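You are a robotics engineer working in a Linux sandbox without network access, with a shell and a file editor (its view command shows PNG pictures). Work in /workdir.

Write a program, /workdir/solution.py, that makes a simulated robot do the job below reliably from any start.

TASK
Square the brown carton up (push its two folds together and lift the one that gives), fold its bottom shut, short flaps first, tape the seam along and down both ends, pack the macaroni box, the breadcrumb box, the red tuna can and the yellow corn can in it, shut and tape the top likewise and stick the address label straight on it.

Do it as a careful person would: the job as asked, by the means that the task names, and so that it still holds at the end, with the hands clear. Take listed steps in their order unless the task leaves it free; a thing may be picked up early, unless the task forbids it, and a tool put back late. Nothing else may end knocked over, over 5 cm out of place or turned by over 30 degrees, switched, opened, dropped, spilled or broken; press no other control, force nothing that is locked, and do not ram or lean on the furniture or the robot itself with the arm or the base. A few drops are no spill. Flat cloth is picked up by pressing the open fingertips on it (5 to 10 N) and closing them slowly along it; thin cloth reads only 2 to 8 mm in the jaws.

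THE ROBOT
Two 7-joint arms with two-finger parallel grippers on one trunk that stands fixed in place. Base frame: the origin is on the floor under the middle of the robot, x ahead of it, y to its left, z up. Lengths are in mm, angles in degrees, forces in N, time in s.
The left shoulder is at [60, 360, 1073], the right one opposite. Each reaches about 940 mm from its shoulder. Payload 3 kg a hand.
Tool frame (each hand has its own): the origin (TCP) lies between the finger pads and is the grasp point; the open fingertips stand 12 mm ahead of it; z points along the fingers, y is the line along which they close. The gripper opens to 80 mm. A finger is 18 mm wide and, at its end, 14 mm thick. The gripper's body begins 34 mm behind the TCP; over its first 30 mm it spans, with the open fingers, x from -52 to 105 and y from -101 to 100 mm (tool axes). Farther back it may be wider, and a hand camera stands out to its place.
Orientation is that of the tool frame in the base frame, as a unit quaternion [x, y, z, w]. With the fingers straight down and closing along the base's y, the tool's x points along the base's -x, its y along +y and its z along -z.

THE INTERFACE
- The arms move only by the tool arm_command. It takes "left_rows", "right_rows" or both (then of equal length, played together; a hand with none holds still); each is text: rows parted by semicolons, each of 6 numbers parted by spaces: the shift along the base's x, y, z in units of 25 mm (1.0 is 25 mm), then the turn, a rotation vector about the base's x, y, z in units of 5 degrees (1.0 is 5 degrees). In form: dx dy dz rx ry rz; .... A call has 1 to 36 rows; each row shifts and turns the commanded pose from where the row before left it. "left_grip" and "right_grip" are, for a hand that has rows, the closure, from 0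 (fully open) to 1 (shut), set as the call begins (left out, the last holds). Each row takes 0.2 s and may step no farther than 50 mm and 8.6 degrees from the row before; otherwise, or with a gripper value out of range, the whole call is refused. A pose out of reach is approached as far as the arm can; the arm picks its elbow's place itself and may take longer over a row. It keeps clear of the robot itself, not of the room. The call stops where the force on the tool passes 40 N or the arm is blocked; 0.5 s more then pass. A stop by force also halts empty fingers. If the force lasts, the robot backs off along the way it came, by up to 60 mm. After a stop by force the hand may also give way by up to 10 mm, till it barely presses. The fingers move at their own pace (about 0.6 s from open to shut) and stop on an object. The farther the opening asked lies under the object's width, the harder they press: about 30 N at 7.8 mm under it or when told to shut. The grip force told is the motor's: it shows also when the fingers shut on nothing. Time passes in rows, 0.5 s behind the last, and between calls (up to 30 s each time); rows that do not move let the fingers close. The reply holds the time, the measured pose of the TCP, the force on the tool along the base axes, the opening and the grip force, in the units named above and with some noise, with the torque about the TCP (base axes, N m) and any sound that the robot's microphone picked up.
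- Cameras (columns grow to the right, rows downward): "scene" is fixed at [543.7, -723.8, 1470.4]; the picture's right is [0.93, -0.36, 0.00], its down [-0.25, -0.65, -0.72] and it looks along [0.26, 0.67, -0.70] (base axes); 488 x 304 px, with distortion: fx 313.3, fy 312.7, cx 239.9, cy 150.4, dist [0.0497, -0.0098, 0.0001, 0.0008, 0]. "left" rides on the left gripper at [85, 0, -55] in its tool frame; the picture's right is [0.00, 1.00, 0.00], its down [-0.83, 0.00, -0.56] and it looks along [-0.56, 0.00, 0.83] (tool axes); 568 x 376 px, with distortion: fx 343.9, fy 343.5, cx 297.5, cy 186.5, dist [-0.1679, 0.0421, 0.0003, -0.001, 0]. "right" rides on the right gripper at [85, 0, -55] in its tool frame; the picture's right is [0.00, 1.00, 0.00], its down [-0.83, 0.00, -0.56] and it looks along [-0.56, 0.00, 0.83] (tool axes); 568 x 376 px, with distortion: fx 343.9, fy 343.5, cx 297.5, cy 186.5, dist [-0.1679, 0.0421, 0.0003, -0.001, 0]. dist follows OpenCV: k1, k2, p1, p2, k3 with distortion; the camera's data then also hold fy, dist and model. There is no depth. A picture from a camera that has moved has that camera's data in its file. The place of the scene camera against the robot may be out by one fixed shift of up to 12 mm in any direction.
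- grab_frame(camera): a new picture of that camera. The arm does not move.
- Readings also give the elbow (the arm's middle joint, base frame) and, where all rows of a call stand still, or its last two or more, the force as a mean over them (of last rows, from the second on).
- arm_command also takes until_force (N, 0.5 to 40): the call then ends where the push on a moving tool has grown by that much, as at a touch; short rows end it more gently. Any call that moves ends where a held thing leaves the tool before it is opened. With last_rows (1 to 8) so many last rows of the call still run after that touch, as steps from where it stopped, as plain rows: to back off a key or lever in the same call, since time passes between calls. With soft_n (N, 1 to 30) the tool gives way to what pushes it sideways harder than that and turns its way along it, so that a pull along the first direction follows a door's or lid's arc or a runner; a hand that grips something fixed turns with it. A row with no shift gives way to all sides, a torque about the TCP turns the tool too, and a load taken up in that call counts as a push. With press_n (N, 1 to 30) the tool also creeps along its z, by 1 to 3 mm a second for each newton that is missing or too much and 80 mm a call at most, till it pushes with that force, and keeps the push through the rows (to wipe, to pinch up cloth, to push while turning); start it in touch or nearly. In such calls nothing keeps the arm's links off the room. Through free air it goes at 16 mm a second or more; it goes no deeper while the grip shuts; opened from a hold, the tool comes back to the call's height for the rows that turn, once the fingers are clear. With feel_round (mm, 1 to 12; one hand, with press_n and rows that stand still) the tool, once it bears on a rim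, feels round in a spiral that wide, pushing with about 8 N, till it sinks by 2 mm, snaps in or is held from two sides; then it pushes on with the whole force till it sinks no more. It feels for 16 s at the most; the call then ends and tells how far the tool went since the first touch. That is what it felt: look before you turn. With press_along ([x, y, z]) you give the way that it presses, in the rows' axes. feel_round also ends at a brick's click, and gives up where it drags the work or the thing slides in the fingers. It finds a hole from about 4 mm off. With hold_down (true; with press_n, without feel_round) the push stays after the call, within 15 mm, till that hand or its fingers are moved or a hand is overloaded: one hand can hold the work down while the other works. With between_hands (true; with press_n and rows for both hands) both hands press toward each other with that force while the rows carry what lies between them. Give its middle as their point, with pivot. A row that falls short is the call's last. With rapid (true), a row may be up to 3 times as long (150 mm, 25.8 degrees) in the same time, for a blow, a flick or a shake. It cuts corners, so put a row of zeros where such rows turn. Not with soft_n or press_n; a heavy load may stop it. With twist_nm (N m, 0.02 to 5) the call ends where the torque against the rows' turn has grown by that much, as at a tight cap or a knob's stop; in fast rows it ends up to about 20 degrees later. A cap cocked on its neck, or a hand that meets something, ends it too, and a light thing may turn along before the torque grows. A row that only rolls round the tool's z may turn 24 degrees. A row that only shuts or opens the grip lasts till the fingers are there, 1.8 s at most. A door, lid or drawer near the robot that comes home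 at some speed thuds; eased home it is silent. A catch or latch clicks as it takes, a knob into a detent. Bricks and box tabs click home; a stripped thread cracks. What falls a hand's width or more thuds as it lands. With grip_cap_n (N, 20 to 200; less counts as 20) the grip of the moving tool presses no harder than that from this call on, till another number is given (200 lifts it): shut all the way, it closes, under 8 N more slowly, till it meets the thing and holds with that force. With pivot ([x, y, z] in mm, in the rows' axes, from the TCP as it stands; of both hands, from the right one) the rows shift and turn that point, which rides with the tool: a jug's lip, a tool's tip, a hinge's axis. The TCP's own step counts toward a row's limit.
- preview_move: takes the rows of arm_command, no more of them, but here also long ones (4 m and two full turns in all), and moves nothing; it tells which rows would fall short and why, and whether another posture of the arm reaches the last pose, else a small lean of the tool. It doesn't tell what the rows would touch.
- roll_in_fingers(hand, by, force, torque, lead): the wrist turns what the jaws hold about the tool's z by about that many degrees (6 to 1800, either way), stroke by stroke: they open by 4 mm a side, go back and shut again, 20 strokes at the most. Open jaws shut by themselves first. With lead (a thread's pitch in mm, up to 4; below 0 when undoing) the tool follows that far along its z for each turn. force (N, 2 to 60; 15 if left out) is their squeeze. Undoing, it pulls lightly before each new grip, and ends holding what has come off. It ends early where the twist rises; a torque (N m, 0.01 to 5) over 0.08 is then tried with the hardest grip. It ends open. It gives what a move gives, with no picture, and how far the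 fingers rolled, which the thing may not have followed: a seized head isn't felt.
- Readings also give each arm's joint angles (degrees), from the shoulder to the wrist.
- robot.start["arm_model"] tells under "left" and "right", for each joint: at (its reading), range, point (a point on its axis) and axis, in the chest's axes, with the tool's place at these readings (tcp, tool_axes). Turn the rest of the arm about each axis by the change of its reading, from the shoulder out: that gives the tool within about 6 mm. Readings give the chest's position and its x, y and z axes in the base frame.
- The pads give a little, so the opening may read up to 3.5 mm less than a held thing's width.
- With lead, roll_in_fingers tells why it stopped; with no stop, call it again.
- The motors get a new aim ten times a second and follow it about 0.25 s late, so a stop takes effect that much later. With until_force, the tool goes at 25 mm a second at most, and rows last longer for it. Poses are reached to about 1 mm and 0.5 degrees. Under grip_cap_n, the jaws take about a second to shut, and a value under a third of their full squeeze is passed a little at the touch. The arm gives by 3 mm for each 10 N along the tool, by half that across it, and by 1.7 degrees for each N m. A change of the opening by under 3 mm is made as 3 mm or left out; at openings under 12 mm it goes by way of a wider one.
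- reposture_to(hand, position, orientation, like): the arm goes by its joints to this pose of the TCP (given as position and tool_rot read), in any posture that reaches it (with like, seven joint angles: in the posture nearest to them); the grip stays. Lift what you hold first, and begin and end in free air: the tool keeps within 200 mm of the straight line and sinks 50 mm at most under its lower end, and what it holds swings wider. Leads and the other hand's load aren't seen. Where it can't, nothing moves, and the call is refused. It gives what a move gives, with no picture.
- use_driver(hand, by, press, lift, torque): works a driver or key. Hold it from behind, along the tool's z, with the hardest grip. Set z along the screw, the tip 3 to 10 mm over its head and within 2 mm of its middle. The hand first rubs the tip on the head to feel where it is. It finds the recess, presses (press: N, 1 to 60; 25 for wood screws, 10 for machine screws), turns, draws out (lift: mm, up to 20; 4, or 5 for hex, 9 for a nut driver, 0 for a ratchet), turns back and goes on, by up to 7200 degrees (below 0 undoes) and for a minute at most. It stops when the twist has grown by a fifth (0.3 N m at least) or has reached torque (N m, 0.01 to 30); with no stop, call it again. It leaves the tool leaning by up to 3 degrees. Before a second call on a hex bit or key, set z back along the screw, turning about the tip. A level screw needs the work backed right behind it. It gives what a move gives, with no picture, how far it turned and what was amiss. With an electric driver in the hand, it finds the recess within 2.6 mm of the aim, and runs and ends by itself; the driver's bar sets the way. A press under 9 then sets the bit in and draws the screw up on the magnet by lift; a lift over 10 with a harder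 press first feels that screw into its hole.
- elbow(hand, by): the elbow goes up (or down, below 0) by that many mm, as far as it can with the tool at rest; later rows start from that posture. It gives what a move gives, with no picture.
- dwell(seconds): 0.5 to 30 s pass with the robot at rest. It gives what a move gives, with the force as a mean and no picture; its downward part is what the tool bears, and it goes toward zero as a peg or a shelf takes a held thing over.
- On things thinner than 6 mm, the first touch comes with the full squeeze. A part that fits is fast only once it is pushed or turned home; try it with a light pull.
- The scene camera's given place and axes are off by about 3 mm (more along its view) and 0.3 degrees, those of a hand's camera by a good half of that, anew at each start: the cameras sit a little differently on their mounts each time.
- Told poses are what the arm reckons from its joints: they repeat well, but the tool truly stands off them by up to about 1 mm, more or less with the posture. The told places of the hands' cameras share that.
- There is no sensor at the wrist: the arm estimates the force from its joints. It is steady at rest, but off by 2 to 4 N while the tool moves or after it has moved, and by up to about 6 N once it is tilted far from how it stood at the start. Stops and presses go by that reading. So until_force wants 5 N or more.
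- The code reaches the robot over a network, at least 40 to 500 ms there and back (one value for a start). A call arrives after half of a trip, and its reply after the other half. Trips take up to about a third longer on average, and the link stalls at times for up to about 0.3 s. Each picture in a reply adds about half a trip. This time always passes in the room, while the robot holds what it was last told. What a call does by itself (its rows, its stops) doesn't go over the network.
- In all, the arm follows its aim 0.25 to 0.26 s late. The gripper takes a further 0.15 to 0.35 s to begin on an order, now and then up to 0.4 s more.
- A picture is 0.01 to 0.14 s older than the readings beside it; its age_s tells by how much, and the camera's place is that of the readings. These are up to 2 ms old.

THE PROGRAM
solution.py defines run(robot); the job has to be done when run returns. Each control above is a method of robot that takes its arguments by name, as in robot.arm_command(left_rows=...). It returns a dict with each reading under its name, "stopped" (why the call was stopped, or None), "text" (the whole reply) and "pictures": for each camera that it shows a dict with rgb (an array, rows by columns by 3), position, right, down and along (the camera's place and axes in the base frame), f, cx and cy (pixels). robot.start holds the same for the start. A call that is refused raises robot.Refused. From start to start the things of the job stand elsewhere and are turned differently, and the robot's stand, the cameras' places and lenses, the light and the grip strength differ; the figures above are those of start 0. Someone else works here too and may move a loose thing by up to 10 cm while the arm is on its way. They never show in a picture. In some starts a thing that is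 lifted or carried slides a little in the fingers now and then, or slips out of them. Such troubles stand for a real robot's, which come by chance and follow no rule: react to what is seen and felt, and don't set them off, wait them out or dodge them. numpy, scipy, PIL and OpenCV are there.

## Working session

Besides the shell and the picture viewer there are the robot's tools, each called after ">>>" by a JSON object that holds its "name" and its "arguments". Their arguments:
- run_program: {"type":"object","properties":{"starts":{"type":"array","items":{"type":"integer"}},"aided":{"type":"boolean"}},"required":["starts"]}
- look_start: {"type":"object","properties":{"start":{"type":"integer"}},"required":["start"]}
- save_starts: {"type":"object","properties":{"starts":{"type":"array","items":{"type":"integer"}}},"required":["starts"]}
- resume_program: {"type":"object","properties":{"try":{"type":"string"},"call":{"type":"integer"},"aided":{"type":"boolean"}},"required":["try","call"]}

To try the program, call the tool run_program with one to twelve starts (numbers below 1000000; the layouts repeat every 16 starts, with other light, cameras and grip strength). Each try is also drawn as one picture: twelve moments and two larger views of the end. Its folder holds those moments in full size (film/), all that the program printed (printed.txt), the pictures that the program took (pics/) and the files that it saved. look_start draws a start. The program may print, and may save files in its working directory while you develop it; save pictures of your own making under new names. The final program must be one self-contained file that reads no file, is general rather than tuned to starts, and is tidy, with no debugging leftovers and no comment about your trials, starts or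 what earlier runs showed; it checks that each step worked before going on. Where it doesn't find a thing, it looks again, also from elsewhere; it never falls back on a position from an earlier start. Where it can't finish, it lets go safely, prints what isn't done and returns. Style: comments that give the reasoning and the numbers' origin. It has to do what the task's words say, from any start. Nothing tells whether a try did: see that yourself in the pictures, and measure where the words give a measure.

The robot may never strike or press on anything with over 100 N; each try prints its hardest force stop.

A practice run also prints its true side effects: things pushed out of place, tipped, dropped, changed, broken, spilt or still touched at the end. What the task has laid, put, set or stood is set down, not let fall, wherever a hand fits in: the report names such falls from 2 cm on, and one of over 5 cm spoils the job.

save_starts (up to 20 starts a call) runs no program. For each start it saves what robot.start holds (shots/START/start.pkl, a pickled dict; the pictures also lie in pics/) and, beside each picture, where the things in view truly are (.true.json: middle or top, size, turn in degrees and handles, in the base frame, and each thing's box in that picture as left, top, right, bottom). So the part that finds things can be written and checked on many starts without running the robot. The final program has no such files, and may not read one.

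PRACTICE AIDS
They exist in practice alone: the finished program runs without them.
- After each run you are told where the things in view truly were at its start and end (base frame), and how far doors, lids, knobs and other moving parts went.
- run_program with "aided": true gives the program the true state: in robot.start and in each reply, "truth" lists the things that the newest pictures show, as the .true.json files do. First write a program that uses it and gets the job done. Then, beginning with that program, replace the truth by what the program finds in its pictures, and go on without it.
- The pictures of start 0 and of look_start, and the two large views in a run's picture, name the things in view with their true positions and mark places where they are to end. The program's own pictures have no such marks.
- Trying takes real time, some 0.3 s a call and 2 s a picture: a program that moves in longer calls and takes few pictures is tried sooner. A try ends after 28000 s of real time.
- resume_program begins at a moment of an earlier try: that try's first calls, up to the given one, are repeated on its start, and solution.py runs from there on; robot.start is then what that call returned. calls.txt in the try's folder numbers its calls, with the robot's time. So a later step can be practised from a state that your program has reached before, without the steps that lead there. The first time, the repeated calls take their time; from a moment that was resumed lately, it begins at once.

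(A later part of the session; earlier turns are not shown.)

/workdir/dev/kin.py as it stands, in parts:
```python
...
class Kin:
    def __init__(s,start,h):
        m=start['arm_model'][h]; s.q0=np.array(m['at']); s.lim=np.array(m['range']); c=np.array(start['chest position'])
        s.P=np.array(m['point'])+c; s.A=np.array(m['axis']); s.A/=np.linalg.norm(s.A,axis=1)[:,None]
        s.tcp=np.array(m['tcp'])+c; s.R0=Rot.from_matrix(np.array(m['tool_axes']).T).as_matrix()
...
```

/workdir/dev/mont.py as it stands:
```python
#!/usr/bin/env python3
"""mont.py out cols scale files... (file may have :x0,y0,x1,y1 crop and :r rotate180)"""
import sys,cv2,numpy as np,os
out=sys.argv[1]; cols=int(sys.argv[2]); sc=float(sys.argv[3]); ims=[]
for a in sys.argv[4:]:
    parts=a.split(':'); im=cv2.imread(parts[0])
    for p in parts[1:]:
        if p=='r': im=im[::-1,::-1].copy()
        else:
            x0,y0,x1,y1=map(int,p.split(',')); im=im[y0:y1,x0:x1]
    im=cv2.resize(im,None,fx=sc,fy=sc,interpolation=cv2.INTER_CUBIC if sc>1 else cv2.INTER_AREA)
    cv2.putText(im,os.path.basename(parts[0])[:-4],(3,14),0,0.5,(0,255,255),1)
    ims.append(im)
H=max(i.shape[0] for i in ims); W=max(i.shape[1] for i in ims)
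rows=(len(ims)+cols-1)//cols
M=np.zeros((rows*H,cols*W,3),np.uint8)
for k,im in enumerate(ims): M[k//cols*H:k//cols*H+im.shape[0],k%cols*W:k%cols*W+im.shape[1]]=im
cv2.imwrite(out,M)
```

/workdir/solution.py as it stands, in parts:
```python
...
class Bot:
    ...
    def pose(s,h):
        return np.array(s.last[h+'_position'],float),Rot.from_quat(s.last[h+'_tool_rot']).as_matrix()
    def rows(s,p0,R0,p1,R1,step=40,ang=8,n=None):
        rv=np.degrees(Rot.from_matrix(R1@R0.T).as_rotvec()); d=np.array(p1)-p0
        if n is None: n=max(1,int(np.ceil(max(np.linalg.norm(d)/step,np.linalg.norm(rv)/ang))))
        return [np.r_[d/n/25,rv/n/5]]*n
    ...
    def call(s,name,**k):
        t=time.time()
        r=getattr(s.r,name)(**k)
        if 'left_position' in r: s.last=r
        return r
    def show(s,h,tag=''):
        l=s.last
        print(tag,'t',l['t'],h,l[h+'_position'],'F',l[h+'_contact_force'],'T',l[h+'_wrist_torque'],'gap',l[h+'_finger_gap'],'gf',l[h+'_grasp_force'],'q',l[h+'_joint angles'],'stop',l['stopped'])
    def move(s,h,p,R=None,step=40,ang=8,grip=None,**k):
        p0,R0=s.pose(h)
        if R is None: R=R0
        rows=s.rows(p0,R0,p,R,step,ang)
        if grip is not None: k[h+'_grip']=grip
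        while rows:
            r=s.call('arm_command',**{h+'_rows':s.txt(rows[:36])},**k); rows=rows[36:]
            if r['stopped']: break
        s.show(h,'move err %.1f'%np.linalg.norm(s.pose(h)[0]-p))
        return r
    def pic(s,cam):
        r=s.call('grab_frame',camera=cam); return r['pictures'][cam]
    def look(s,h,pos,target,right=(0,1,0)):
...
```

View /tmp/a.png

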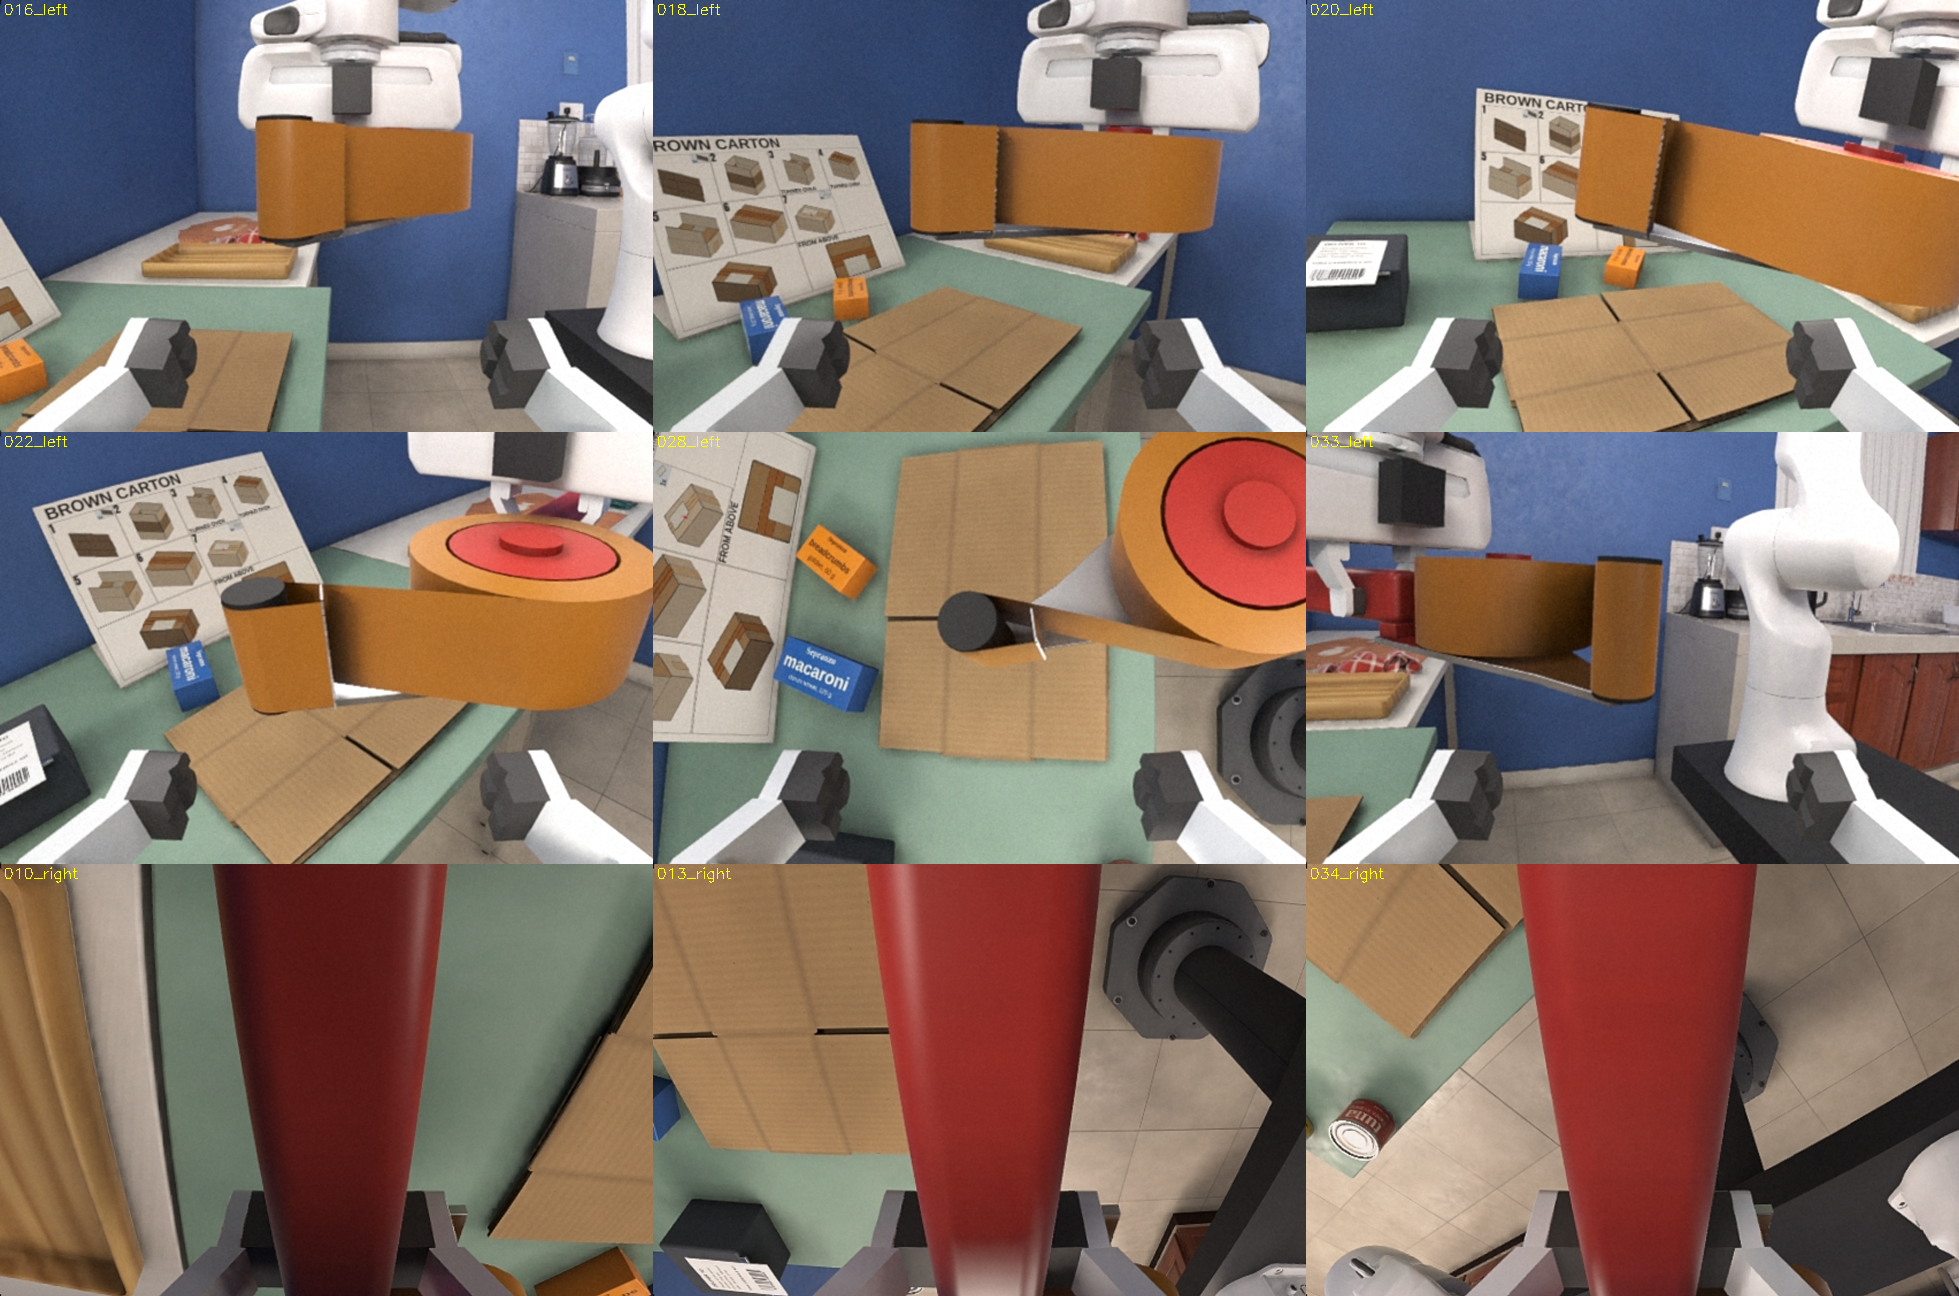

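```bash
cd /workdir/dev && cat > cam.py <<'E'
import numpy as np, cv2, json
np.set_printoptions(precision=1,suppress=True,linewidth=200)
def load(path):
    path=path[:-4] if path.endswith('.png') else path
    d=json.load(open(path+'.json')); d={k:(np.array(v) if isinstance(v,list) else v) for k,v in d.items()}
    d['rgb']=cv2.imread(path+'.png')[:,:,::-1].copy(); return d
def project(c,P):
    P=np.asarray(P,float)-c['position']; z=P@c['along']; x=P@c['right']/z; y=P@c['down']/z
    k1,k2,p1,p2,k3=c['dist']; r=x*x+y*y; g=1+k1*r+k2*r*r+k3*r**3
    u=(x*g+2*p1*x*y+p2*(r+2*x*x))*c['f']+c['cx']; v=(y*g+p1*(r+2*y*y)+2*p2*x*y)*c['fy']+c['cy']
    bad=(z<=1)|(r>1.6)
    return np.stack([np.where(bad,-1e4,u),np.where(bad,-1e4,v)],-1)
def ray(c,uv):
    K=np.array([[c['f'],0,c['cx']],[0,c['fy'],c['cy']],[0,0,1]])
    n=cv2.undistortPointsIter(np.array(uv,float).reshape(-1,1,2),K,np.array(c['dist'],float),None,None,(3,30,1e-8)).reshape(-1,2)
    return n[:,:1]*c['right']+n[:,1:]*c['down']+c['along']
def onz(c,uv,z):
    d=ray(c,uv); return c['position']+d*((z-c['position'][2])/d[:,2:])
def ortho(c,o,ex,ey,xr,yr,s=2,grid=20):
    xs=np.arange(xr[0],xr[1],1/s); ys=np.arange(yr[1],yr[0],-1/s)
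    P=np.array(o,float)+xs[None,:,None]*np.array(ex)+ys[:,None,None]*np.array(ey)
    uv=project(c,P).astype(np.float32)
    im=cv2.remap(np.ascontiguousarray(c['rgb'][:,:,::-1]),uv[...,0],uv[...,1],cv2.INTER_CUBIC)
    if grid:
        o2=im.copy()
        for x in range(int(np.ceil(xr[0]/grid))*grid,int(xr[1]),grid):
            X=int((x-xr[0])*s); cv2.line(o2,(X,0),(X,im.shape[0]),(255,255,255),1); cv2.putText(im,str(x),(X+1,10),0,0.35,(0,255,255),1)
        for y in range(int(np.ceil(yr[0]/grid))*grid,int(yr[1]),grid):
            Y=int((yr[1]-y)*s); cv2.line(o2,(0,Y),(im.shape[1],Y),(255,255,255),1); cv2.putText(im,str(y),(0,Y-1),0,0.35,(0,255,255),1)
        im=cv2.addWeighted(im,0.75,o2,0.25,0)
    return im
E
python3 - <<'E'
from cam import *
a=np.radians(10); gx=np.array([np.cos(a),np.sin(a),0]); gy=np.array([-np.sin(a),np.cos(a),0])
ims=[]
for f,z in (('018',795),('023',805)):
    c=load(f'../runs/003_start11/pics/{f}_right')
    ims.append(ortho(c,[658,-530,z],gx,gy,(-80,270),(-60,100),s=4))
c=load('../runs/004_start11/pics/028_left')
a=np.radians(50); gx=np.array([np.cos(a),np.sin(a),0]); gy=np.array([-np.sin(a),np.cos(a),0])
ims.append(ortho(c,np.array([520.7,-229.6,999.7+26])-35*gx,gx,gy,(130,270),(-60,4),s=10,grid=10))
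cv2.imwrite('/tmp/a.png',np.vstack(ims))
E
```

```text
(no output)
```

View /tmp/a.png

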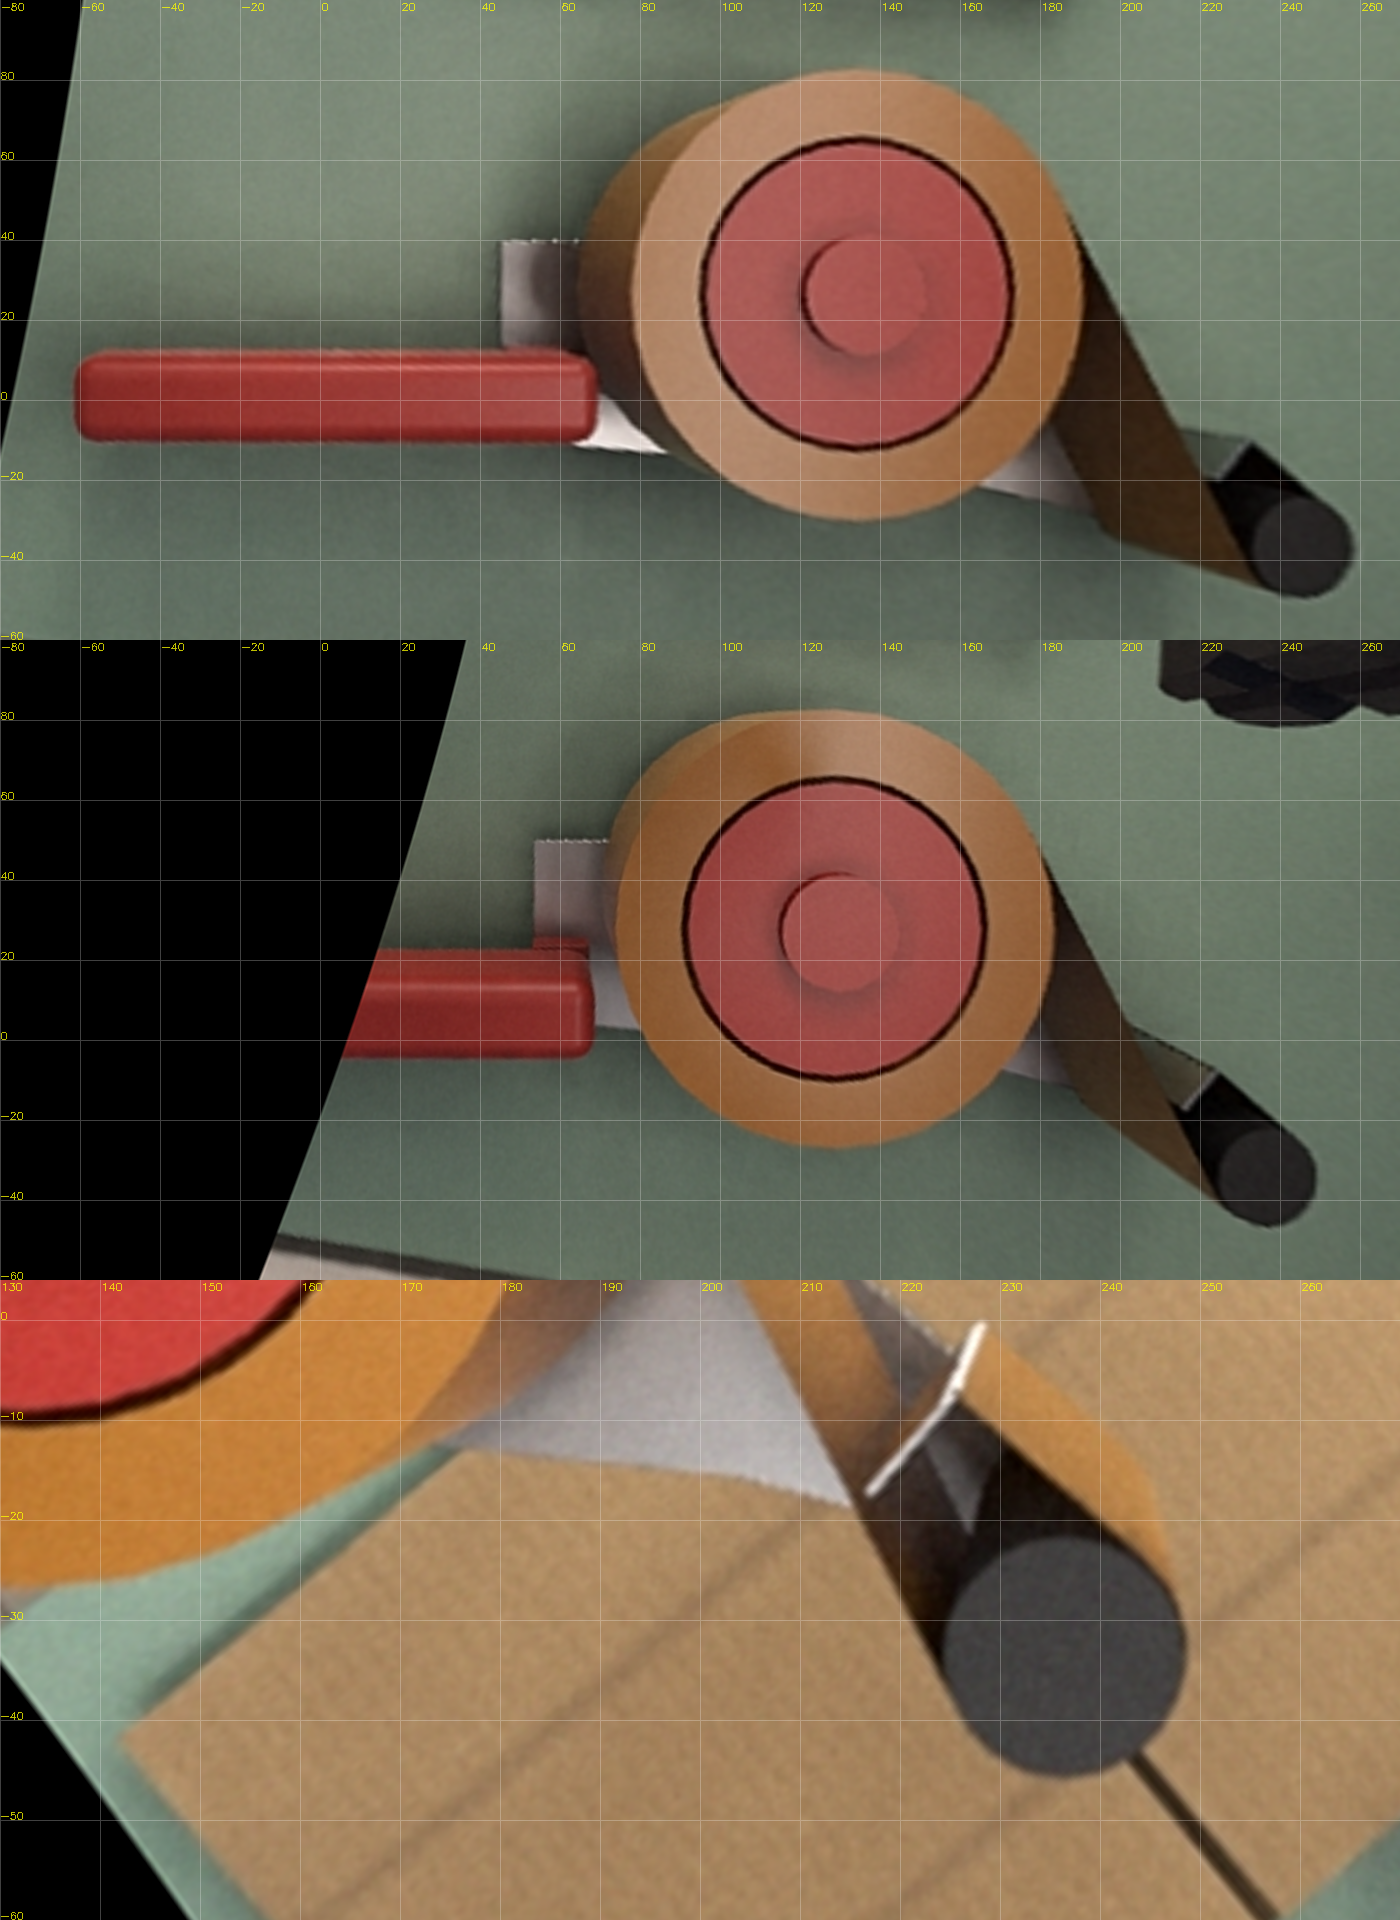

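```bash
cd /workdir/dev && cat > lib1.py <<'E'
import numpy as np, cv2, pickle, json, os, time
from scipy.spatial.transform import Rotation as Rot
np.set_printoptions(precision=1, suppress=True, linewidth=200)
X,Y,Z=np.eye(3)
def V(*a): return np.array(a,float)
def unit(v):
    v=np.asarray(v,float); return v/np.linalg.norm(v)
def rotv(axis,deg): return Rot.from_rotvec(unit(axis)*np.radians(deg)).as_matrix()
def frame(z,y):
    z=unit(z); y=np.asarray(y,float); y=unit(y-z*(y@z)); return np.column_stack([np.cross(y,z),y,z])
def sind(a): return np.sin(np.radians(a))
def cosd(a): return np.cos(np.radians(a))
DOWN=frame([0,0,-1],[0,1,0])
CAMP=np.array([85.,0,-55]); CAMA=unit([-0.56,0,0.83])
def cam_pose(pos,target,right):
    a=unit(np.array(target,float)-pos); r=np.array(right,float); r=unit(r-a*(r@a)); d=np.cross(a,r)
    Ct=np.column_stack([[0,1,0],np.cross(CAMA,[0,1,0]),CAMA])
    R=np.column_stack([r,d,a])@Ct.T
    return np.array(pos,float)-R@CAMP,R
_log=open('log.txt','w')
def log(*a): print(*a,file=_log,flush=True)
class Bot:
    def __init__(s,robot):
        s.r=robot; s.last=robot.start; s.n=0; s.aim={h:s.pose(h) for h in ('left','right')}
    def pose(s,h):
        return np.array(s.last[h+'_position'],float),Rot.from_quat(s.last[h+'_tool_rot']).as_matrix()
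    def force(s,h): return np.array(s.last[h+'_contact_force'])
    def txt(s,rows): return '; '.join(' '.join('%.4f'%x for x in r) for r in rows)
    def call(s,name,**k):
        r=getattr(s.r,name)(**k); s.n+=1
        if 'left_position' in r: s.last=r
        return r
    def show(s,h,tag=''):
        l=s.last
        snd=[x for x in l['text'].split('\n') if not x.startswith(('left','right','chest','t:'))]
        log(f"#{s.n} {tag} t{l['t']} {h[0]}",l[h+'_position'],'F',l[h+'_contact_force'],'T',l[h+'_wrist_torque'],'gap',l[h+'_finger_gap'],l[h+'_grasp_force'],'q',[int(x) for x in l[h+'_joint angles']],' | '.join(snd)[:300])
    def path(s,left=None,right=None,step=40,ang=8,**k):
        W={h:w for h,w in (('left',left),('right',right)) if w is not None}
        cur={h:s.pose(h) for h in W}; rows={h:[] for h in W}
        for i in range(max(len(w) for w in W.values())):
            D={}
            for h,w in W.items():
                p,R=w[min(i,len(w)-1)]; R=cur[h][1] if R is None else R
                D[h]=(np.array(p,float)-cur[h][0],np.degrees(Rot.from_matrix(R@cur[h][1].T).as_rotvec())); cur[h]=(np.array(p,float),R)
            n=max(1,max(int(np.ceil(max(np.linalg.norm(d)/step,np.linalg.norm(r)/ang))) for d,r in D.values()))
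            for h,(d,r) in D.items(): rows[h]+=[np.r_[d/n/25,r/n/5]]*n
        N=len(next(iter(rows.values())))
        for i in range(0,N,36):
            r=s.call('arm_command',**{h+'_rows':s.txt(rows[h][i:i+36]) for h in W},**k)
            if r['stopped']: break
        for h in W: s.show(h,'e%.1f/%.1f'%(np.linalg.norm(s.pose(h)[0]-cur[h][0]),np.degrees(Rot.from_matrix(s.pose(h)[1]@cur[h][1].T).magnitude())))
        return r
    def move(s,h,p,R=None,grip=None,**k):
        if grip is not None: k[h+'_grip']=grip
        return s.path(**{h:[(p,R)]},**k)
    def rel(s,h,d,**k): return s.move(h,s.pose(h)[0]+d,**k)
    def grip(s,h,g,**k):
        r=s.call('arm_command',**{h+'_rows':'0 0 0 0 0 0',h+'_grip':g},**k); s.show(h,'grip'); return r
    def pic(s,cam,tr=None):
        r=s.call('grab_frame',camera=cam); log(f'#{s.n} pic {cam}')
        if tr is not None: s.truth(tr)
        return r['pictures'][cam]
    def truth(s,key=''):
        o=[]
        for t in s.last.get('truth',[]):
            n=t['name']
            if key in n and 'inside' not in n:
                n=n.replace('brown carton ','')
                o.append(f"{n} {t['now']:.0f}" if 'now' in t else f"{n} {[int(x) for x in t['centre']]} y{t['yaw']:.0f} t{t['tilt']}")
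        log('   TRUTH',' ; '.join(sorted(o)))
    def look(s,h,pos,target,right=(0,1,0),tr=None):
        p,R=cam_pose(np.array(pos,float),target,right); s.move(h,p,R); return s.pic(h,tr)
E
cat > e4.py <<'E'
def run(robot):
    b=Bot(robot)
    RL=rotv(X,-18)@frame(-Z,X); RR=frame(-Z,-X)
    yl=-15; yp=-235; x=723
    b.path(left=[(V(x,yl+16,860),RL)],right=[(V(x-10,yp-150-15,860),RR)],left_grip=0.4,right_grip=0.4)
    b.pic('left'); b.pic('right','carton')
    b.move('left',V(x,yl+16,760),until_force=6); b.rel('left',Z*1.5)
    b.move('right',V(x-10,yp-150-15,755),until_force=6)
    b.call('arm_command',right_rows='0 0 0 0 0 0;0 0 0 0 0 0'); b.show('right')
    b.rel('right',Z*2)
    z0=b.pose('right')[0][2]
    b.rel('right',Y*20,until_force=8,step=3); b.show('left')
    b.pic('right','carton')
    y0=b.pose('right')[0][1]
    b.path(right=[(V(x-10,y0+150*(1-cosd(t))+1,z0+150*sind(t)),RR) for t in (4,8,12,16,20)],step=8); b.show('left')
    b.pic('right','carton')
    b.path(right=[(V(x-10,y0+150*(1-cosd(t)),z0+150*sind(t)-5),RR) for t in range(25,61,5)],step=15); b.show('left')
    b.pic('right','carton'); b.pic('left')
    b.rel('right',-Y*40,step=10)
    b.pic('right','carton');b.call('dwell',seconds=3); b.pic('scene','carton')
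E
cat lib1.py e4.py > ../solution.py
```

```text
(no output)
```

>>> {"name": "run_program", "arguments": {"starts": [11], "aided": true}}

```text
start 11: the program ran to its end; ended at 30 s after 19 calls; force stops 0; side effects: kit carton left is still touched; picture: runs/005_start11/film.png
truly, at the start (base frame, mm): brown carton middle [723.0, -125.0, 752.0], turned -90.0 degrees; macaroni box middle [917.0, -98.0, 770.0], turned 162.0 degrees; brown carton inside top [678.0, -125.0, 828.0], turned -90.0 degrees; breadcrumb box middle [922.0, -239.0, 767.0], turned 145.0 degrees; red tuna can middle [578.0, 109.0, 769.0], turned 2.0 degrees; yellow corn can middle [645.0, 199.0, 771.0], turned 38.0 degrees; address label middle [848.0, 145.0, 825.0], turned -90.0 degrees; brown carton back bottom flap middle [634.0, -275.0, 761.0], turned to 0.0 degrees (shut 90.0, open 0.0); brown carton back wall middle [723.0, -275.0, 761.0], turned to 178.0 degrees (shut 90.0, open 0.0); brown carton front bottom flap middle [634.0, -125.0, 752.0], turned to 0.0 degrees (shut 90.0, open 0.0); brown carton left bottom flap middle [638.0, -90.0, 758.0], turned to 0.0 degrees (shut 90.0, open 0.0); brown carton back top flap middle [812.0, -275.0, 761.0], turned to 0.0 degrees (shut 90.0, open 0.0); brown carton left wall middle [723.0, -90.0, 758.0], turned to 2.0 degrees (shut 90.0, open 0.0); red tape gun middle [747.0, -496.0, 779.0], turned 10.0 degrees; brown carton front top flap middle [812.0, -125.0, 752.0], turned to 0.0 degrees (shut 90.0, open 0.0); label feeder middle [874.0, 145.0, 787.0], turned -90.0 degrees
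truly, at the end (base frame, mm): brown carton middle [723.0, -92.0, 752.0], turned -90.0 degrees; macaroni box middle [917.0, -98.0, 770.0], turned 162.0 degrees; brown carton inside top [679.0, -92.0, 828.0], turned -90.0 degrees; breadcrumb box middle [922.0, -239.0, 767.0], turned 145.0 degrees; yellow corn can middle [645.0, 199.0, 771.0], turned 38.0 degrees; address label middle [848.0, 145.0, 825.0], turned -90.0 degrees; brown carton left wall middle [724.0, -57.0, 758.0], turned to 2.0 degrees (shut 90.0, open 0.0); brown carton left top flap middle [809.0, -58.0, 758.0], turned to 0.0 degrees (shut 90.0, open 0.0); brown carton left bottom flap middle [639.0, -57.0, 758.0], turned to 0.0 degrees (shut 90.0, open 0.0); brown carton front top flap middle [812.0, -93.0, 752.0], turned to 0.1 degrees (shut 90.0, open 0.0); brown carton front bottom flap middle [635.0, -92.0, 752.0], turned to 0.0 degrees (shut 90.0, open 0.0); brown carton right wall middle [722.0, -278.0, 754.0], turned to 2.0 degrees (shut 90.0, open 0.0); brown carton back wall middle [722.0, -242.0, 761.0], turned to 178.0 degrees (shut 90.0, open 0.0); brown carton right bottom flap middle [637.0, -277.0, 754.0], turned to 0.0 degrees (shut 90.0, open 0.0); brown carton right top flap middle [807.0, -278.0, 754.0], turned to 0.0 degrees (shut 90.0, open 0.0); brown carton back bottom flap middle [634.0, -242.0, 761.0], turned to 0.4 degrees (shut 90.0, open 0.0)
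truly, parts that move: brown carton back bottom flap turns from 90 (shut) to 0 (open) degrees: 0 at the start, 0 to 0.4 on the way, 0.4 at the end; brown carton back wall turns from 90 (shut) to 0 (open) degrees: 178 at the start, 178 to 178 on the way, 178 at the end; brown carton front bottom flap turns from 90 (shut) to 0 (open) degrees: 0 at the start, 0 to 0 on the way, 0 at the end; brown carton left bottom flap turns from 90 (shut) to 0 (open) degrees: 0 at the start, 0 to 0 on the way, 0 at the end; brown carton back top flap turns from 90 (shut) to 0 (open) degrees: 0 at the start, 0 to 0 on the way, 0 at the end; brown carton left wall turns from 90 (shut) to 0 (open) degrees: 2 at the start, 2 to 2.1 on the way, 2 at the end; brown carton front top flap turns from 90 (shut) to 0 (open) degrees: 0 at the start, 0 to 0.1 on the way, 0.1 at the end; brown carton left top flap turns from 90 (shut) to 0 (open) degrees: 0 at the start, 0 to 0 on the way, 0 at the end
```

```bash
cd /workdir; cat > dev/last <<'E'
#!/bin/bash
ls -d /workdir/runs/* | tail -${1:-1} | head -1
E
chmod +x dev/last; D=$(dev/last); cat $D/log.txt; dev/mont.py /tmp/a.png 4 0.8 $(ls $D/pics/*.png | tail -n +4)
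```

```text
#1 e0.6/0.3 t3.7 l [723.3, 1.4, 860.4] F [0.5, 0.9, -1.4] T [-0.04, -0.05, -0.01] gap 48.0 0.1 q [7, 50, 24, 81, -2, 43, -66] 
#1 e0.9/0.1 t3.7 r [713.4, -399.2, 860.1] F [-0.1, -1.2, 0.9] T [0.05, 0.02, -0.09] gap 48.0 0.1 q [-11, 34, 8, 103, -7, 43, -89] 
#2 pic left
#3 pic right
   TRUTH back bottom flap 0 ; back top flap 0 ; back wall 178 ; brown carton [723, -125, 752] y-90 t0 ; front bottom flap 0 ; front top flap 0 ; left bottom flap 0 ; left top flap 0 ; left wall 2
#4 e4.0/0.0 t8.9 l [723.4, 0.7, 764.0] F [0.4, 0.4, -2.7] T [-0.19, -0.02, -0.01] gap 48.0 0.1 q [9, 60, 22, 77, -3, 37, -67] stopped in row 3 (left hand): the force on the tool changed by as much as was asked; the commanded pose now lies on the row's line, as far along as the tool got
#5 e0.4/0.0 t9.7 l [723.8, 0.8, 765.4] F [0.6, 0.6, -3.0] T [-0.22, -0.05, -0.08] gap 48.0 0.0 q [9, 60, 22, 77, -3, 37, -67] 
#6 e7.7/0.1 t14.6 r [713.1, -399.8, 762.7] F [-1.1, -0.8, -0.2] T [0.01, -0.19, -0.06] gap 48.0 0.0 q [-10, 45, 7, 100, -9, 35, -87] stopped in row 3 (right hand): the force on the tool changed by as much as was asked; the commanded pose now lies on the row's line, as far along as the tool got
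#7  t16.3 r [713.2, -401.0, 762.6] F [-1.0, -0.5, -0.3] T [-0.01, -0.21, -0.12] gap 48.0 0.0 q [-10, 45, 7, 100, -9, 35, -88] 
#8 e0.7/0.0 t17.1 r [712.9, -400.9, 764.0] F [-0.7, -0.6, -0.4] T [-0.02, -0.16, -0.12] gap 48.0 0.1 q [-10, 44, 7, 100, -9, 35, -88] 
#9 e4.9/0.3 t19.4 r [713.3, -385.8, 764.5] F [0.8, -1.4, 0.0] T [0.1, -0.06, -0.12] gap 48.0 0.0 q [-9, 44, 7, 100, -9, 35, -86] stopped in row 7 (right hand): the force on the tool changed by as much as was asked; the commanded pose now lies on the row's line, as far along as the tool got
#9  t19.4 l [724.8, 4.1, 765.4] F [-0.1, 1.2, -1.8] T [-0.12, -0.17, -0.1] gap 48.0 0.1 q [8, 60, 22, 77, -3, 37, -67] stopped in row 7 (right hand): the force on the tool changed by as much as was asked; the commanded pose now lies on the row's line, as far along as the tool got
#10 pic right
   TRUTH back bottom flap 0 ; back wall 178 ; brown carton [724, -118, 752] y-90 t0 ; left bottom flap 0 ; left top flap 0 ; left wall 2 ; right bottom flap -0 ; right top flap -0 ; right wall 2
#11 e2.8/0.2 t22.1 r [713.0, -378.4, 816.1] F [-0.2, -6.5, 0.4] T [0.16, -0.07, -0.42] gap 48.0 0.2 q [-9, 38, 8, 102, -8, 39, -86] 
#11  t22.1 l [725.1, 5.1, 766.6] F [-0.4, 3.7, 0.3] T [-0.16, -0.19, -0.08] gap 48.0 0.2 q [8, 60, 22, 77, -3, 37, -67] 
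#12 pic right
   TRUTH back bottom flap 0 ; back wall 178 ; brown carton [724, -113, 765] y-90 t7 ; left bottom flap 0 ; left top flap 0 ; left wall 2 ; right bottom flap -0 ; right top flap -0 ; right wall 2
#13 e17.4/1.0 t24.5 r [714.0, -327.4, 894.1] F [0.4, -34.0, 9.8] T [-0.28, -0.02, -0.24] gap 48.0 0.0 q [-6, 30, 10, 102, -8, 46, -81] 
#13  t24.5 l [729.8, 15.4, 774.6] F [-0.9, 23.9, 14.2] T [-0.02, -0.04, -0.16] gap 48.1 0.4 q [7, 59, 22, 78, -3, 38, -68] 
#14 pic right
   TRUTH back wall 178 ; brown carton [726, -77, 788] y-90 t19 ; front bottom flap 0 ; front top flap 0 ; left bottom flap 0 ; left top flap 0 ; left wall 2 ; right bottom flap -0 ; right top flap -0 ; right wall 2
#15 pic left
#16 e19.7/1.4 t26.4 r [712.2, -348.6, 888.6] F [0.6, -1.0, 0.6] T [0.15, 0.1, 0.0] gap 48.0 0.0 q [-8, 31, 10, 103, -7, 46, -85] 
#17 pic right
   TRUTH back wall 178 ; brown carton [723, -92, 752] y-90 t0 ; front bottom flap 0 ; front top flap 0 ; left bottom flap 0 ; left top flap 0 ; left wall 2 ; right bottom flap 0 ; right top flap 0 ; right wall 2
#19 pic scene
   TRUTH back wall 178 ; brown carton [723, -92, 752] y-90 t0 ; front bottom flap 0 ; front top flap 0 ; left bottom flap 0 ; left top flap 0 ; left wall 2 ; right bottom flap 0 ; right top flap 0 ; right wall 2
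```

View /tmp/a.png

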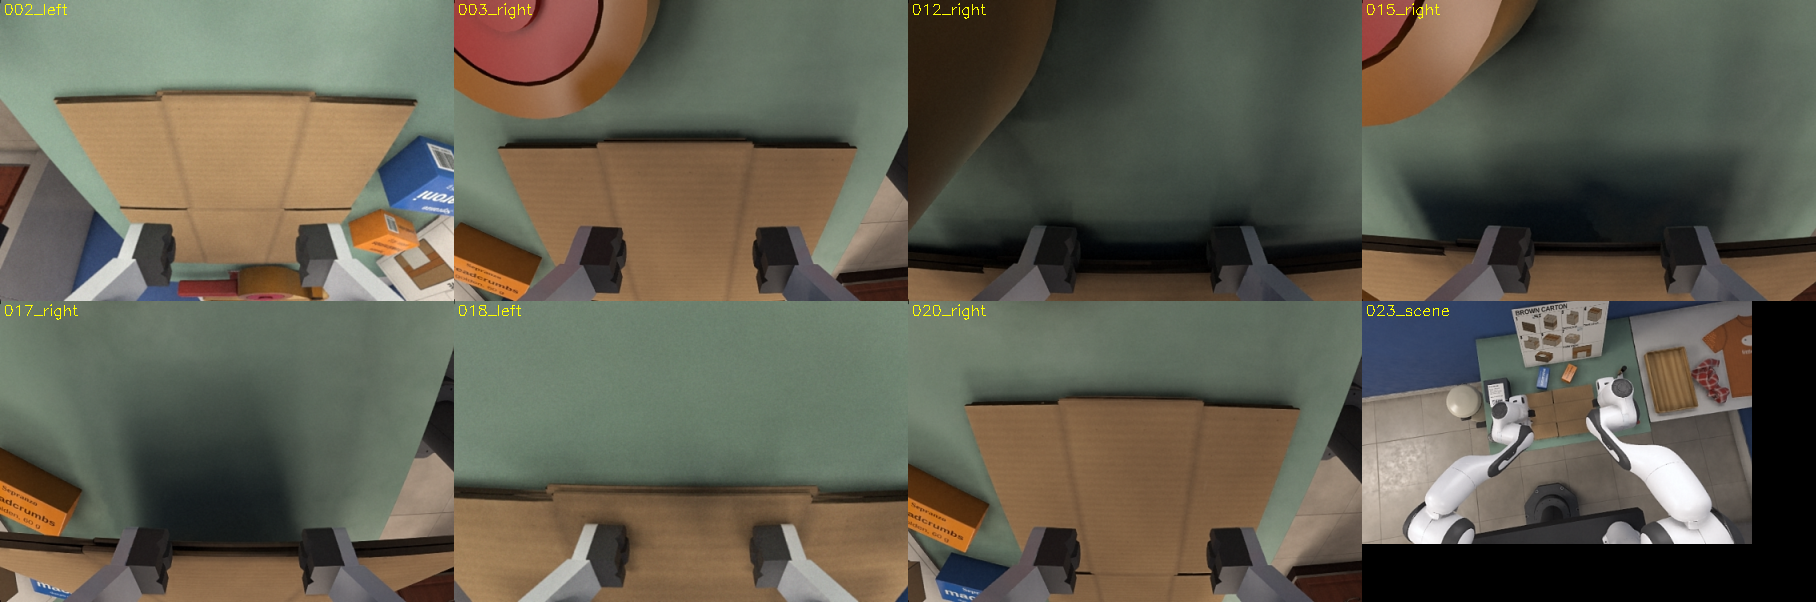

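```bash
cd /workdir/dev && cat > e5.py <<'E'
def run(robot):
    b=Bot(robot)
    yl=-15; yr=-385; x=723
    b.move('right',V(560,-400,900))
    b.look('right',V(600,yr-35,776),V(690,yr,757))
    b.rel('right',Z*60)
    b.look('right',V(535,-200,765),V(690,-200,757))
    b.rel('right',Z*60)
    b.look('right',V(600,yl+35,776),V(690,yl,757))
    b.rel('right',Z*100)
    RL=rotv(X,-20)@frame(-Z,X); RR=frame(-Z,-X)
    b.move('right',V(x-10,yr-15,860),RR,grip=0.4)
    b.move('left',V(x,yl+16,860),RL,grip=0.4)
    b.move('left',V(x,yl+16,780))
    b.move('left',V(x,yl+16,750),until_force=14)
    b.move('right',V(x-10,yr-15,768))
    for i in range(2):
        b.rel('right',Y*25,until_force=12,step=3); b.show('left')
        b.pic('right','wall')
    for i in range(4):
        b.rel('right',V(0,6,2),step=3); b.show('left')
        b.pic('right','carton')
E
cat lib1.py e5.py > ../solution.py
```

```text
(no output)
```

>>> {"name": "run_program", "arguments": {"starts": [11], "aided": true}}

```text
start 11: the program ran to its end; ended at 36 s after 27 calls; force stops 0; side effects: kit carton right is still touched; kit carton back is still touched; kit carton left is still touched; picture: runs/006_start11/film.png
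truly, at the start (base frame, mm): brown carton middle [723.0, -125.0, 752.0], turned -90.0 degrees; macaroni box middle [917.0, -98.0, 770.0], turned 162.0 degrees; brown carton inside top [678.0, -125.0, 828.0], turned -90.0 degrees; breadcrumb box middle [922.0, -239.0, 767.0], turned 145.0 degrees; red tuna can middle [578.0, 109.0, 769.0], turned 2.0 degrees; yellow corn can middle [645.0, 199.0, 771.0], turned 38.0 degrees; address label middle [848.0, 145.0, 825.0], turned -90.0 degrees; brown carton back bottom flap middle [634.0, -275.0, 761.0], turned to 0.0 degrees (shut 90.0, open 0.0); brown carton back wall middle [723.0, -275.0, 761.0], turned to 178.0 degrees (shut 90.0, open 0.0); brown carton front bottom flap middle [634.0, -125.0, 752.0], turned to 0.0 degrees (shut 90.0, open 0.0); brown carton left bottom flap middle [638.0, -90.0, 758.0], turned to 0.0 degrees (shut 90.0, open 0.0); brown carton back top flap middle [812.0, -275.0, 761.0], turned to 0.0 degrees (shut 90.0, open 0.0); brown carton left wall middle [723.0, -90.0, 758.0], turned to 2.0 degrees (shut 90.0, open 0.0); red tape gun middle [747.0, -496.0, 779.0], turned 10.0 degrees; brown carton front top flap middle [812.0, -125.0, 752.0], turned to 0.0 degrees (shut 90.0, open 0.0); label feeder middle [874.0, 145.0, 787.0], turned -90.0 degrees
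truly, at the end (base frame, mm): brown carton middle [726.0, -94.0, 754.0], turned -90.0 degrees; macaroni box middle [917.0, -98.0, 770.0], turned 162.0 degrees; brown carton inside top [681.0, -92.0, 831.0], turned -90.0 degrees; breadcrumb box middle [922.0, -239.0, 767.0], turned 145.0 degrees; red tuna can middle [578.0, 109.0, 769.0], turned 2.0 degrees; yellow corn can middle [645.0, 199.0, 771.0], turned 38.0 degrees; address label middle [848.0, 145.0, 825.0], turned -90.0 degrees; brown carton left wall middle [726.0, -59.0, 760.0], turned to 2.1 degrees (shut 90.0, open 0.0); brown carton right wall middle [725.0, -279.0, 761.0], turned to 2.1 degrees (shut 90.0, open 0.0); brown carton right bottom flap middle [640.0, -278.0, 761.0], turned to -0.0 degrees (shut 90.0, open 0.0); brown carton left top flap middle [811.0, -59.0, 760.0], turned to 0.0 degrees (shut 90.0, open 0.0); brown carton left bottom flap middle [641.0, -58.0, 760.0], turned to 0.0 degrees (shut 90.0, open 0.0); brown carton back wall middle [725.0, -244.0, 767.0], turned to 177.9 degrees (shut 90.0, open 0.0); brown carton right top flap middle [810.0, -279.0, 761.0], turned to -0.0 degrees (shut 90.0, open 0.0); red tape gun middle [747.0, -496.0, 779.0], turned 10.0 degrees; brown carton front top flap middle [815.0, -94.0, 754.0], turned to 0.0 degrees (shut 90.0, open 0.0)
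truly, parts that move: brown carton back bottom flap turns from 90 (shut) to 0 (open) degrees: 0 at the start, 0 to 0 on the way, 0 at the end; brown carton back wall turns from 90 (shut) to 0 (open) degrees: 178 at the start, 177.9 to 178 on the way, 177.9 at the end; brown carton front bottom flap turns from 90 (shut) to 0 (open) degrees: 0 at the start, 0 to 0 on the way, 0 at the end; brown carton left bottom flap turns from 90 (shut) to 0 (open) degrees: 0 at the start, 0 to 0 on the way, 0 at the end; brown carton back top flap turns from 90 (shut) to 0 (open) degrees: 0 at the start, 0 to 0 on the way, 0 at the end; brown carton left wall turns from 90 (shut) to 0 (open) degrees: 2 at the start, 2 to 2.1 on the way, 2.1 at the end; brown carton front top flap turns from 90 (shut) to 0 (open) degrees: 0 at the start, 0 to 0 on the way, 0 at the end; brown carton left top flap turns from 90 (shut) to 0 (open) degrees: 0 at the start, 0 to 0 on the way, 0 at the end
```

```bash
cd /workdir; D=$(dev/last); cut -c1-200 $D/log.txt; dev/mont.py /tmp/a.png 2 1.6 $(ls $D/pics/*.png | tail -n +4 | head -3) $(ls $D/pics/*.png | tail -1)
```

```text
#1 e0.6/0.1 t1.6 r [560.2, -400.2, 900.5] F [-0.9, -1.1, 0.6] T [0.11, -0.07, -0.03] gap 80.0 0.0 q [-2, 8, -2, 136, 0, 35, -5] 
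#2 e0.8/0.5 t3.8 r [693.0, -386.6, 796.2] F [1.4, 0.2, 3.4] T [-0.14, 0.14, -0.16] gap 80.0 0.0 q [-52, 57, 49, 125, 13, -21, -62] 
#3 pic right
#4 e0.9/0.2 t4.9 r [693.2, -385.8, 856.6] F [0.6, 1.0, 3.5] T [-0.09, 0.23, -0.14] gap 80.0 0.1 q [-54, 47, 53, 129, 15, -17, -58] 
#5 e143.9/15.7 t6.2 r [674.8, -330.7, 840.2] F [0.9, 1.4, 2.6] T [-0.02, 0.04, -0.25] gap 80.0 0.1 q [-40, 46, 44, 133, 10, -32, -42] 
#6 pic right
#7 e1.0/0.1 t7.5 r [673.8, -331.0, 900.2] F [0.7, 1.4, 3.4] T [-0.29, 0.05, -0.17] gap 80.0 0.1 q [-44, 35, 48, 136, 12, -26, -38] 
#8 e2.2/0.4 t12.1 r [694.6, -14.6, 795.7] F [1.1, 0.9, 3.9] T [0.03, 0.29, -0.15] gap 80.0 0.1 q [86, 80, -60, 96, 42, 20, 45] 
#9 pic right
#10 e1.8/0.3 t14.2 r [694.4, -12.9, 896.3] F [0.7, -0.1, 3.0] T [0.01, 0.12, -0.21] gap 80.0 0.1 q [90, 71, -67, 101, 40, 26, 41] 
#11 e0.5/0.3 t17.9 r [712.6, -399.9, 859.8] F [0.1, -1.3, 0.3] T [0.08, 0.09, -0.13] gap 48.0 0.3 q [12, 35, -17, 103, 14, 44, -102] 
#12 e1.1/0.2 t20.9 l [722.0, 0.8, 859.5] F [-0.6, 1.2, -0.8] T [-0.22, -0.14, 0.04] gap 48.0 0.0 q [6, 50, 24, 82, 0, 42, -67] 
#13 e1.1/0.3 t22.0 l [723.5, 2.0, 780.2] F [-0.4, -1.2, -1.6] T [0.03, -0.18, 0.17] gap 48.0 0.1 q [7, 58, 23, 79, -2, 36, -69] 
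#14 e14.1/0.0 t23.9 l [723.1, 1.0, 764.1] F [0.1, 0.6, -1.0] T [-0.12, -0.12, 0.15] gap 48.0 0.1 q [8, 60, 23, 78, -2, 36, -69] stopped in row 1 (left hand): the force on the tool changed by as much a
#15 e0.7/0.0 t25.1 r [712.9, -400.1, 768.7] F [-0.8, -0.6, 1.2] T [0.08, -0.09, -0.07] gap 48.0 0.1 q [9, 45, -13, 100, 16, 36, -103] 
#16 e8.3/0.5 t27.7 r [713.0, -383.4, 768.2] F [-0.3, -1.0, 0.4] T [-0.1, -0.05, 0.01] gap 48.0 0.0 q [11, 45, -13, 100, 15, 35, -101] stopped in row 9 (right hand): the force on the tool changed by as
#16  t27.7 l [725.0, 6.9, 765.0] F [-1.1, 1.0, -1.7] T [-0.04, -0.28, 0.11] gap 48.0 0.0 q [7, 60, 22, 78, -2, 36, -69] stopped in row 9 (right hand): the force on the tool changed by as much as was a
#17 pic right
   TRUTH back wall 178 ; left wall 2
#18 e20.0/0.2 t29.8 r [712.9, -378.4, 768.2] F [-0.5, -1.6, -0.1] T [0.04, -0.06, -0.06] gap 48.0 0.1 q [11, 45, -13, 101, 15, 35, -100] stopped in row 6 (right hand): the force on the tool changed by
#18  t29.8 l [726.4, 11.8, 765.2] F [-1.5, 1.1, -3.1] T [-0.13, -0.37, 0.15] gap 48.0 0.4 q [7, 60, 22, 78, -2, 36, -69] stopped in row 6 (right hand): the force on the tool changed by as much as was 
#19 pic right
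   TRUTH back wall 178 ; left wall 2 ; right wall 2
#20 e3.1/0.4 t31.1 r [712.9, -375.5, 770.5] F [0.2, -6.4, -0.9] T [-0.13, -0.08, -0.28] gap 48.1 0.1 q [11, 44, -13, 101, 15, 35, -100] 
#20  t31.1 l [726.9, 14.3, 765.1] F [-2.0, 5.4, -2.3] T [-0.09, -0.41, 0.03] gap 48.1 0.2 q [7, 60, 22, 78, -2, 36, -69] 
#21 pic right
   TRUTH back bottom flap 0 ; back wall 178 ; brown carton [725, -108, 752] y-90 t0 ; left bottom flap 0 ; left top flap 0 ; left wall 2 ; right bottom flap -0 ; right top flap -0 ; right wall 2
#22 e3.8/0.4 t32.6 r [712.8, -373.2, 771.5] F [0.1, -10.5, -0.7] T [-0.32, -0.09, -0.28] gap 48.1 0.9 q [11, 44, -13, 101, 15, 35, -100] 
#22  t32.6 l [727.7, 17.0, 765.0] F [-1.7, 9.3, -1.7] T [0.05, -0.38, -0.05] gap 48.1 0.3 q [7, 60, 22, 79, -2, 36, -70] 
#23 pic right
   TRUTH back bottom flap 0 ; back wall 178 ; brown carton [726, -105, 753] y-90 t1 ; left bottom flap 0 ; left top flap 0 ; left wall 2 ; right bottom flap -0 ; right top flap -0 ; right wall 2
#24 e2.6/0.1 t33.9 r [713.1, -369.7, 774.3] F [0.3, -15.6, -0.6] T [-0.27, -0.08, -0.28] gap 48.1 0.8 q [12, 44, -13, 101, 15, 36, -99] 
#24  t33.9 l [728.4, 19.9, 765.0] F [-1.3, 14.2, -1.4] T [0.15, -0.43, -0.1] gap 48.1 0.3 q [7, 60, 22, 79, -2, 36, -70] 
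#25 pic right
   TRUTH back bottom flap 0 ; back wall 178 ; brown carton [726, -102, 753] y-90 t1 ; left bottom flap 0 ; left top flap 0 ; left wall 2 ; right bottom flap -0 ; right top flap -0 ; right wall 2
#26 e1.6/0.2 t35.3 r [712.9, -362.1, 776.3] F [0.3, -13.4, -0.9] T [-0.25, -0.1, -0.23] gap 48.1 0.4 q [12, 43, -13, 101, 14, 36, -98] 
#26  t35.3 l [728.8, 17.0, 768.9] F [-1.3, 10.3, 4.9] T [0.02, -0.19, -0.15] gap 48.0 0.3 q [7, 60, 22, 78, -2, 37, -70] 
#27 pic right
   TRUTH back wall 178 ; brown carton [726, -94, 754] y-90 t1 ; front top flap 0 ; left bottom flap 0 ; left top flap 0 ; left wall 2 ; right bottom flap -0 ; right top flap -0 ; right wall 2
```

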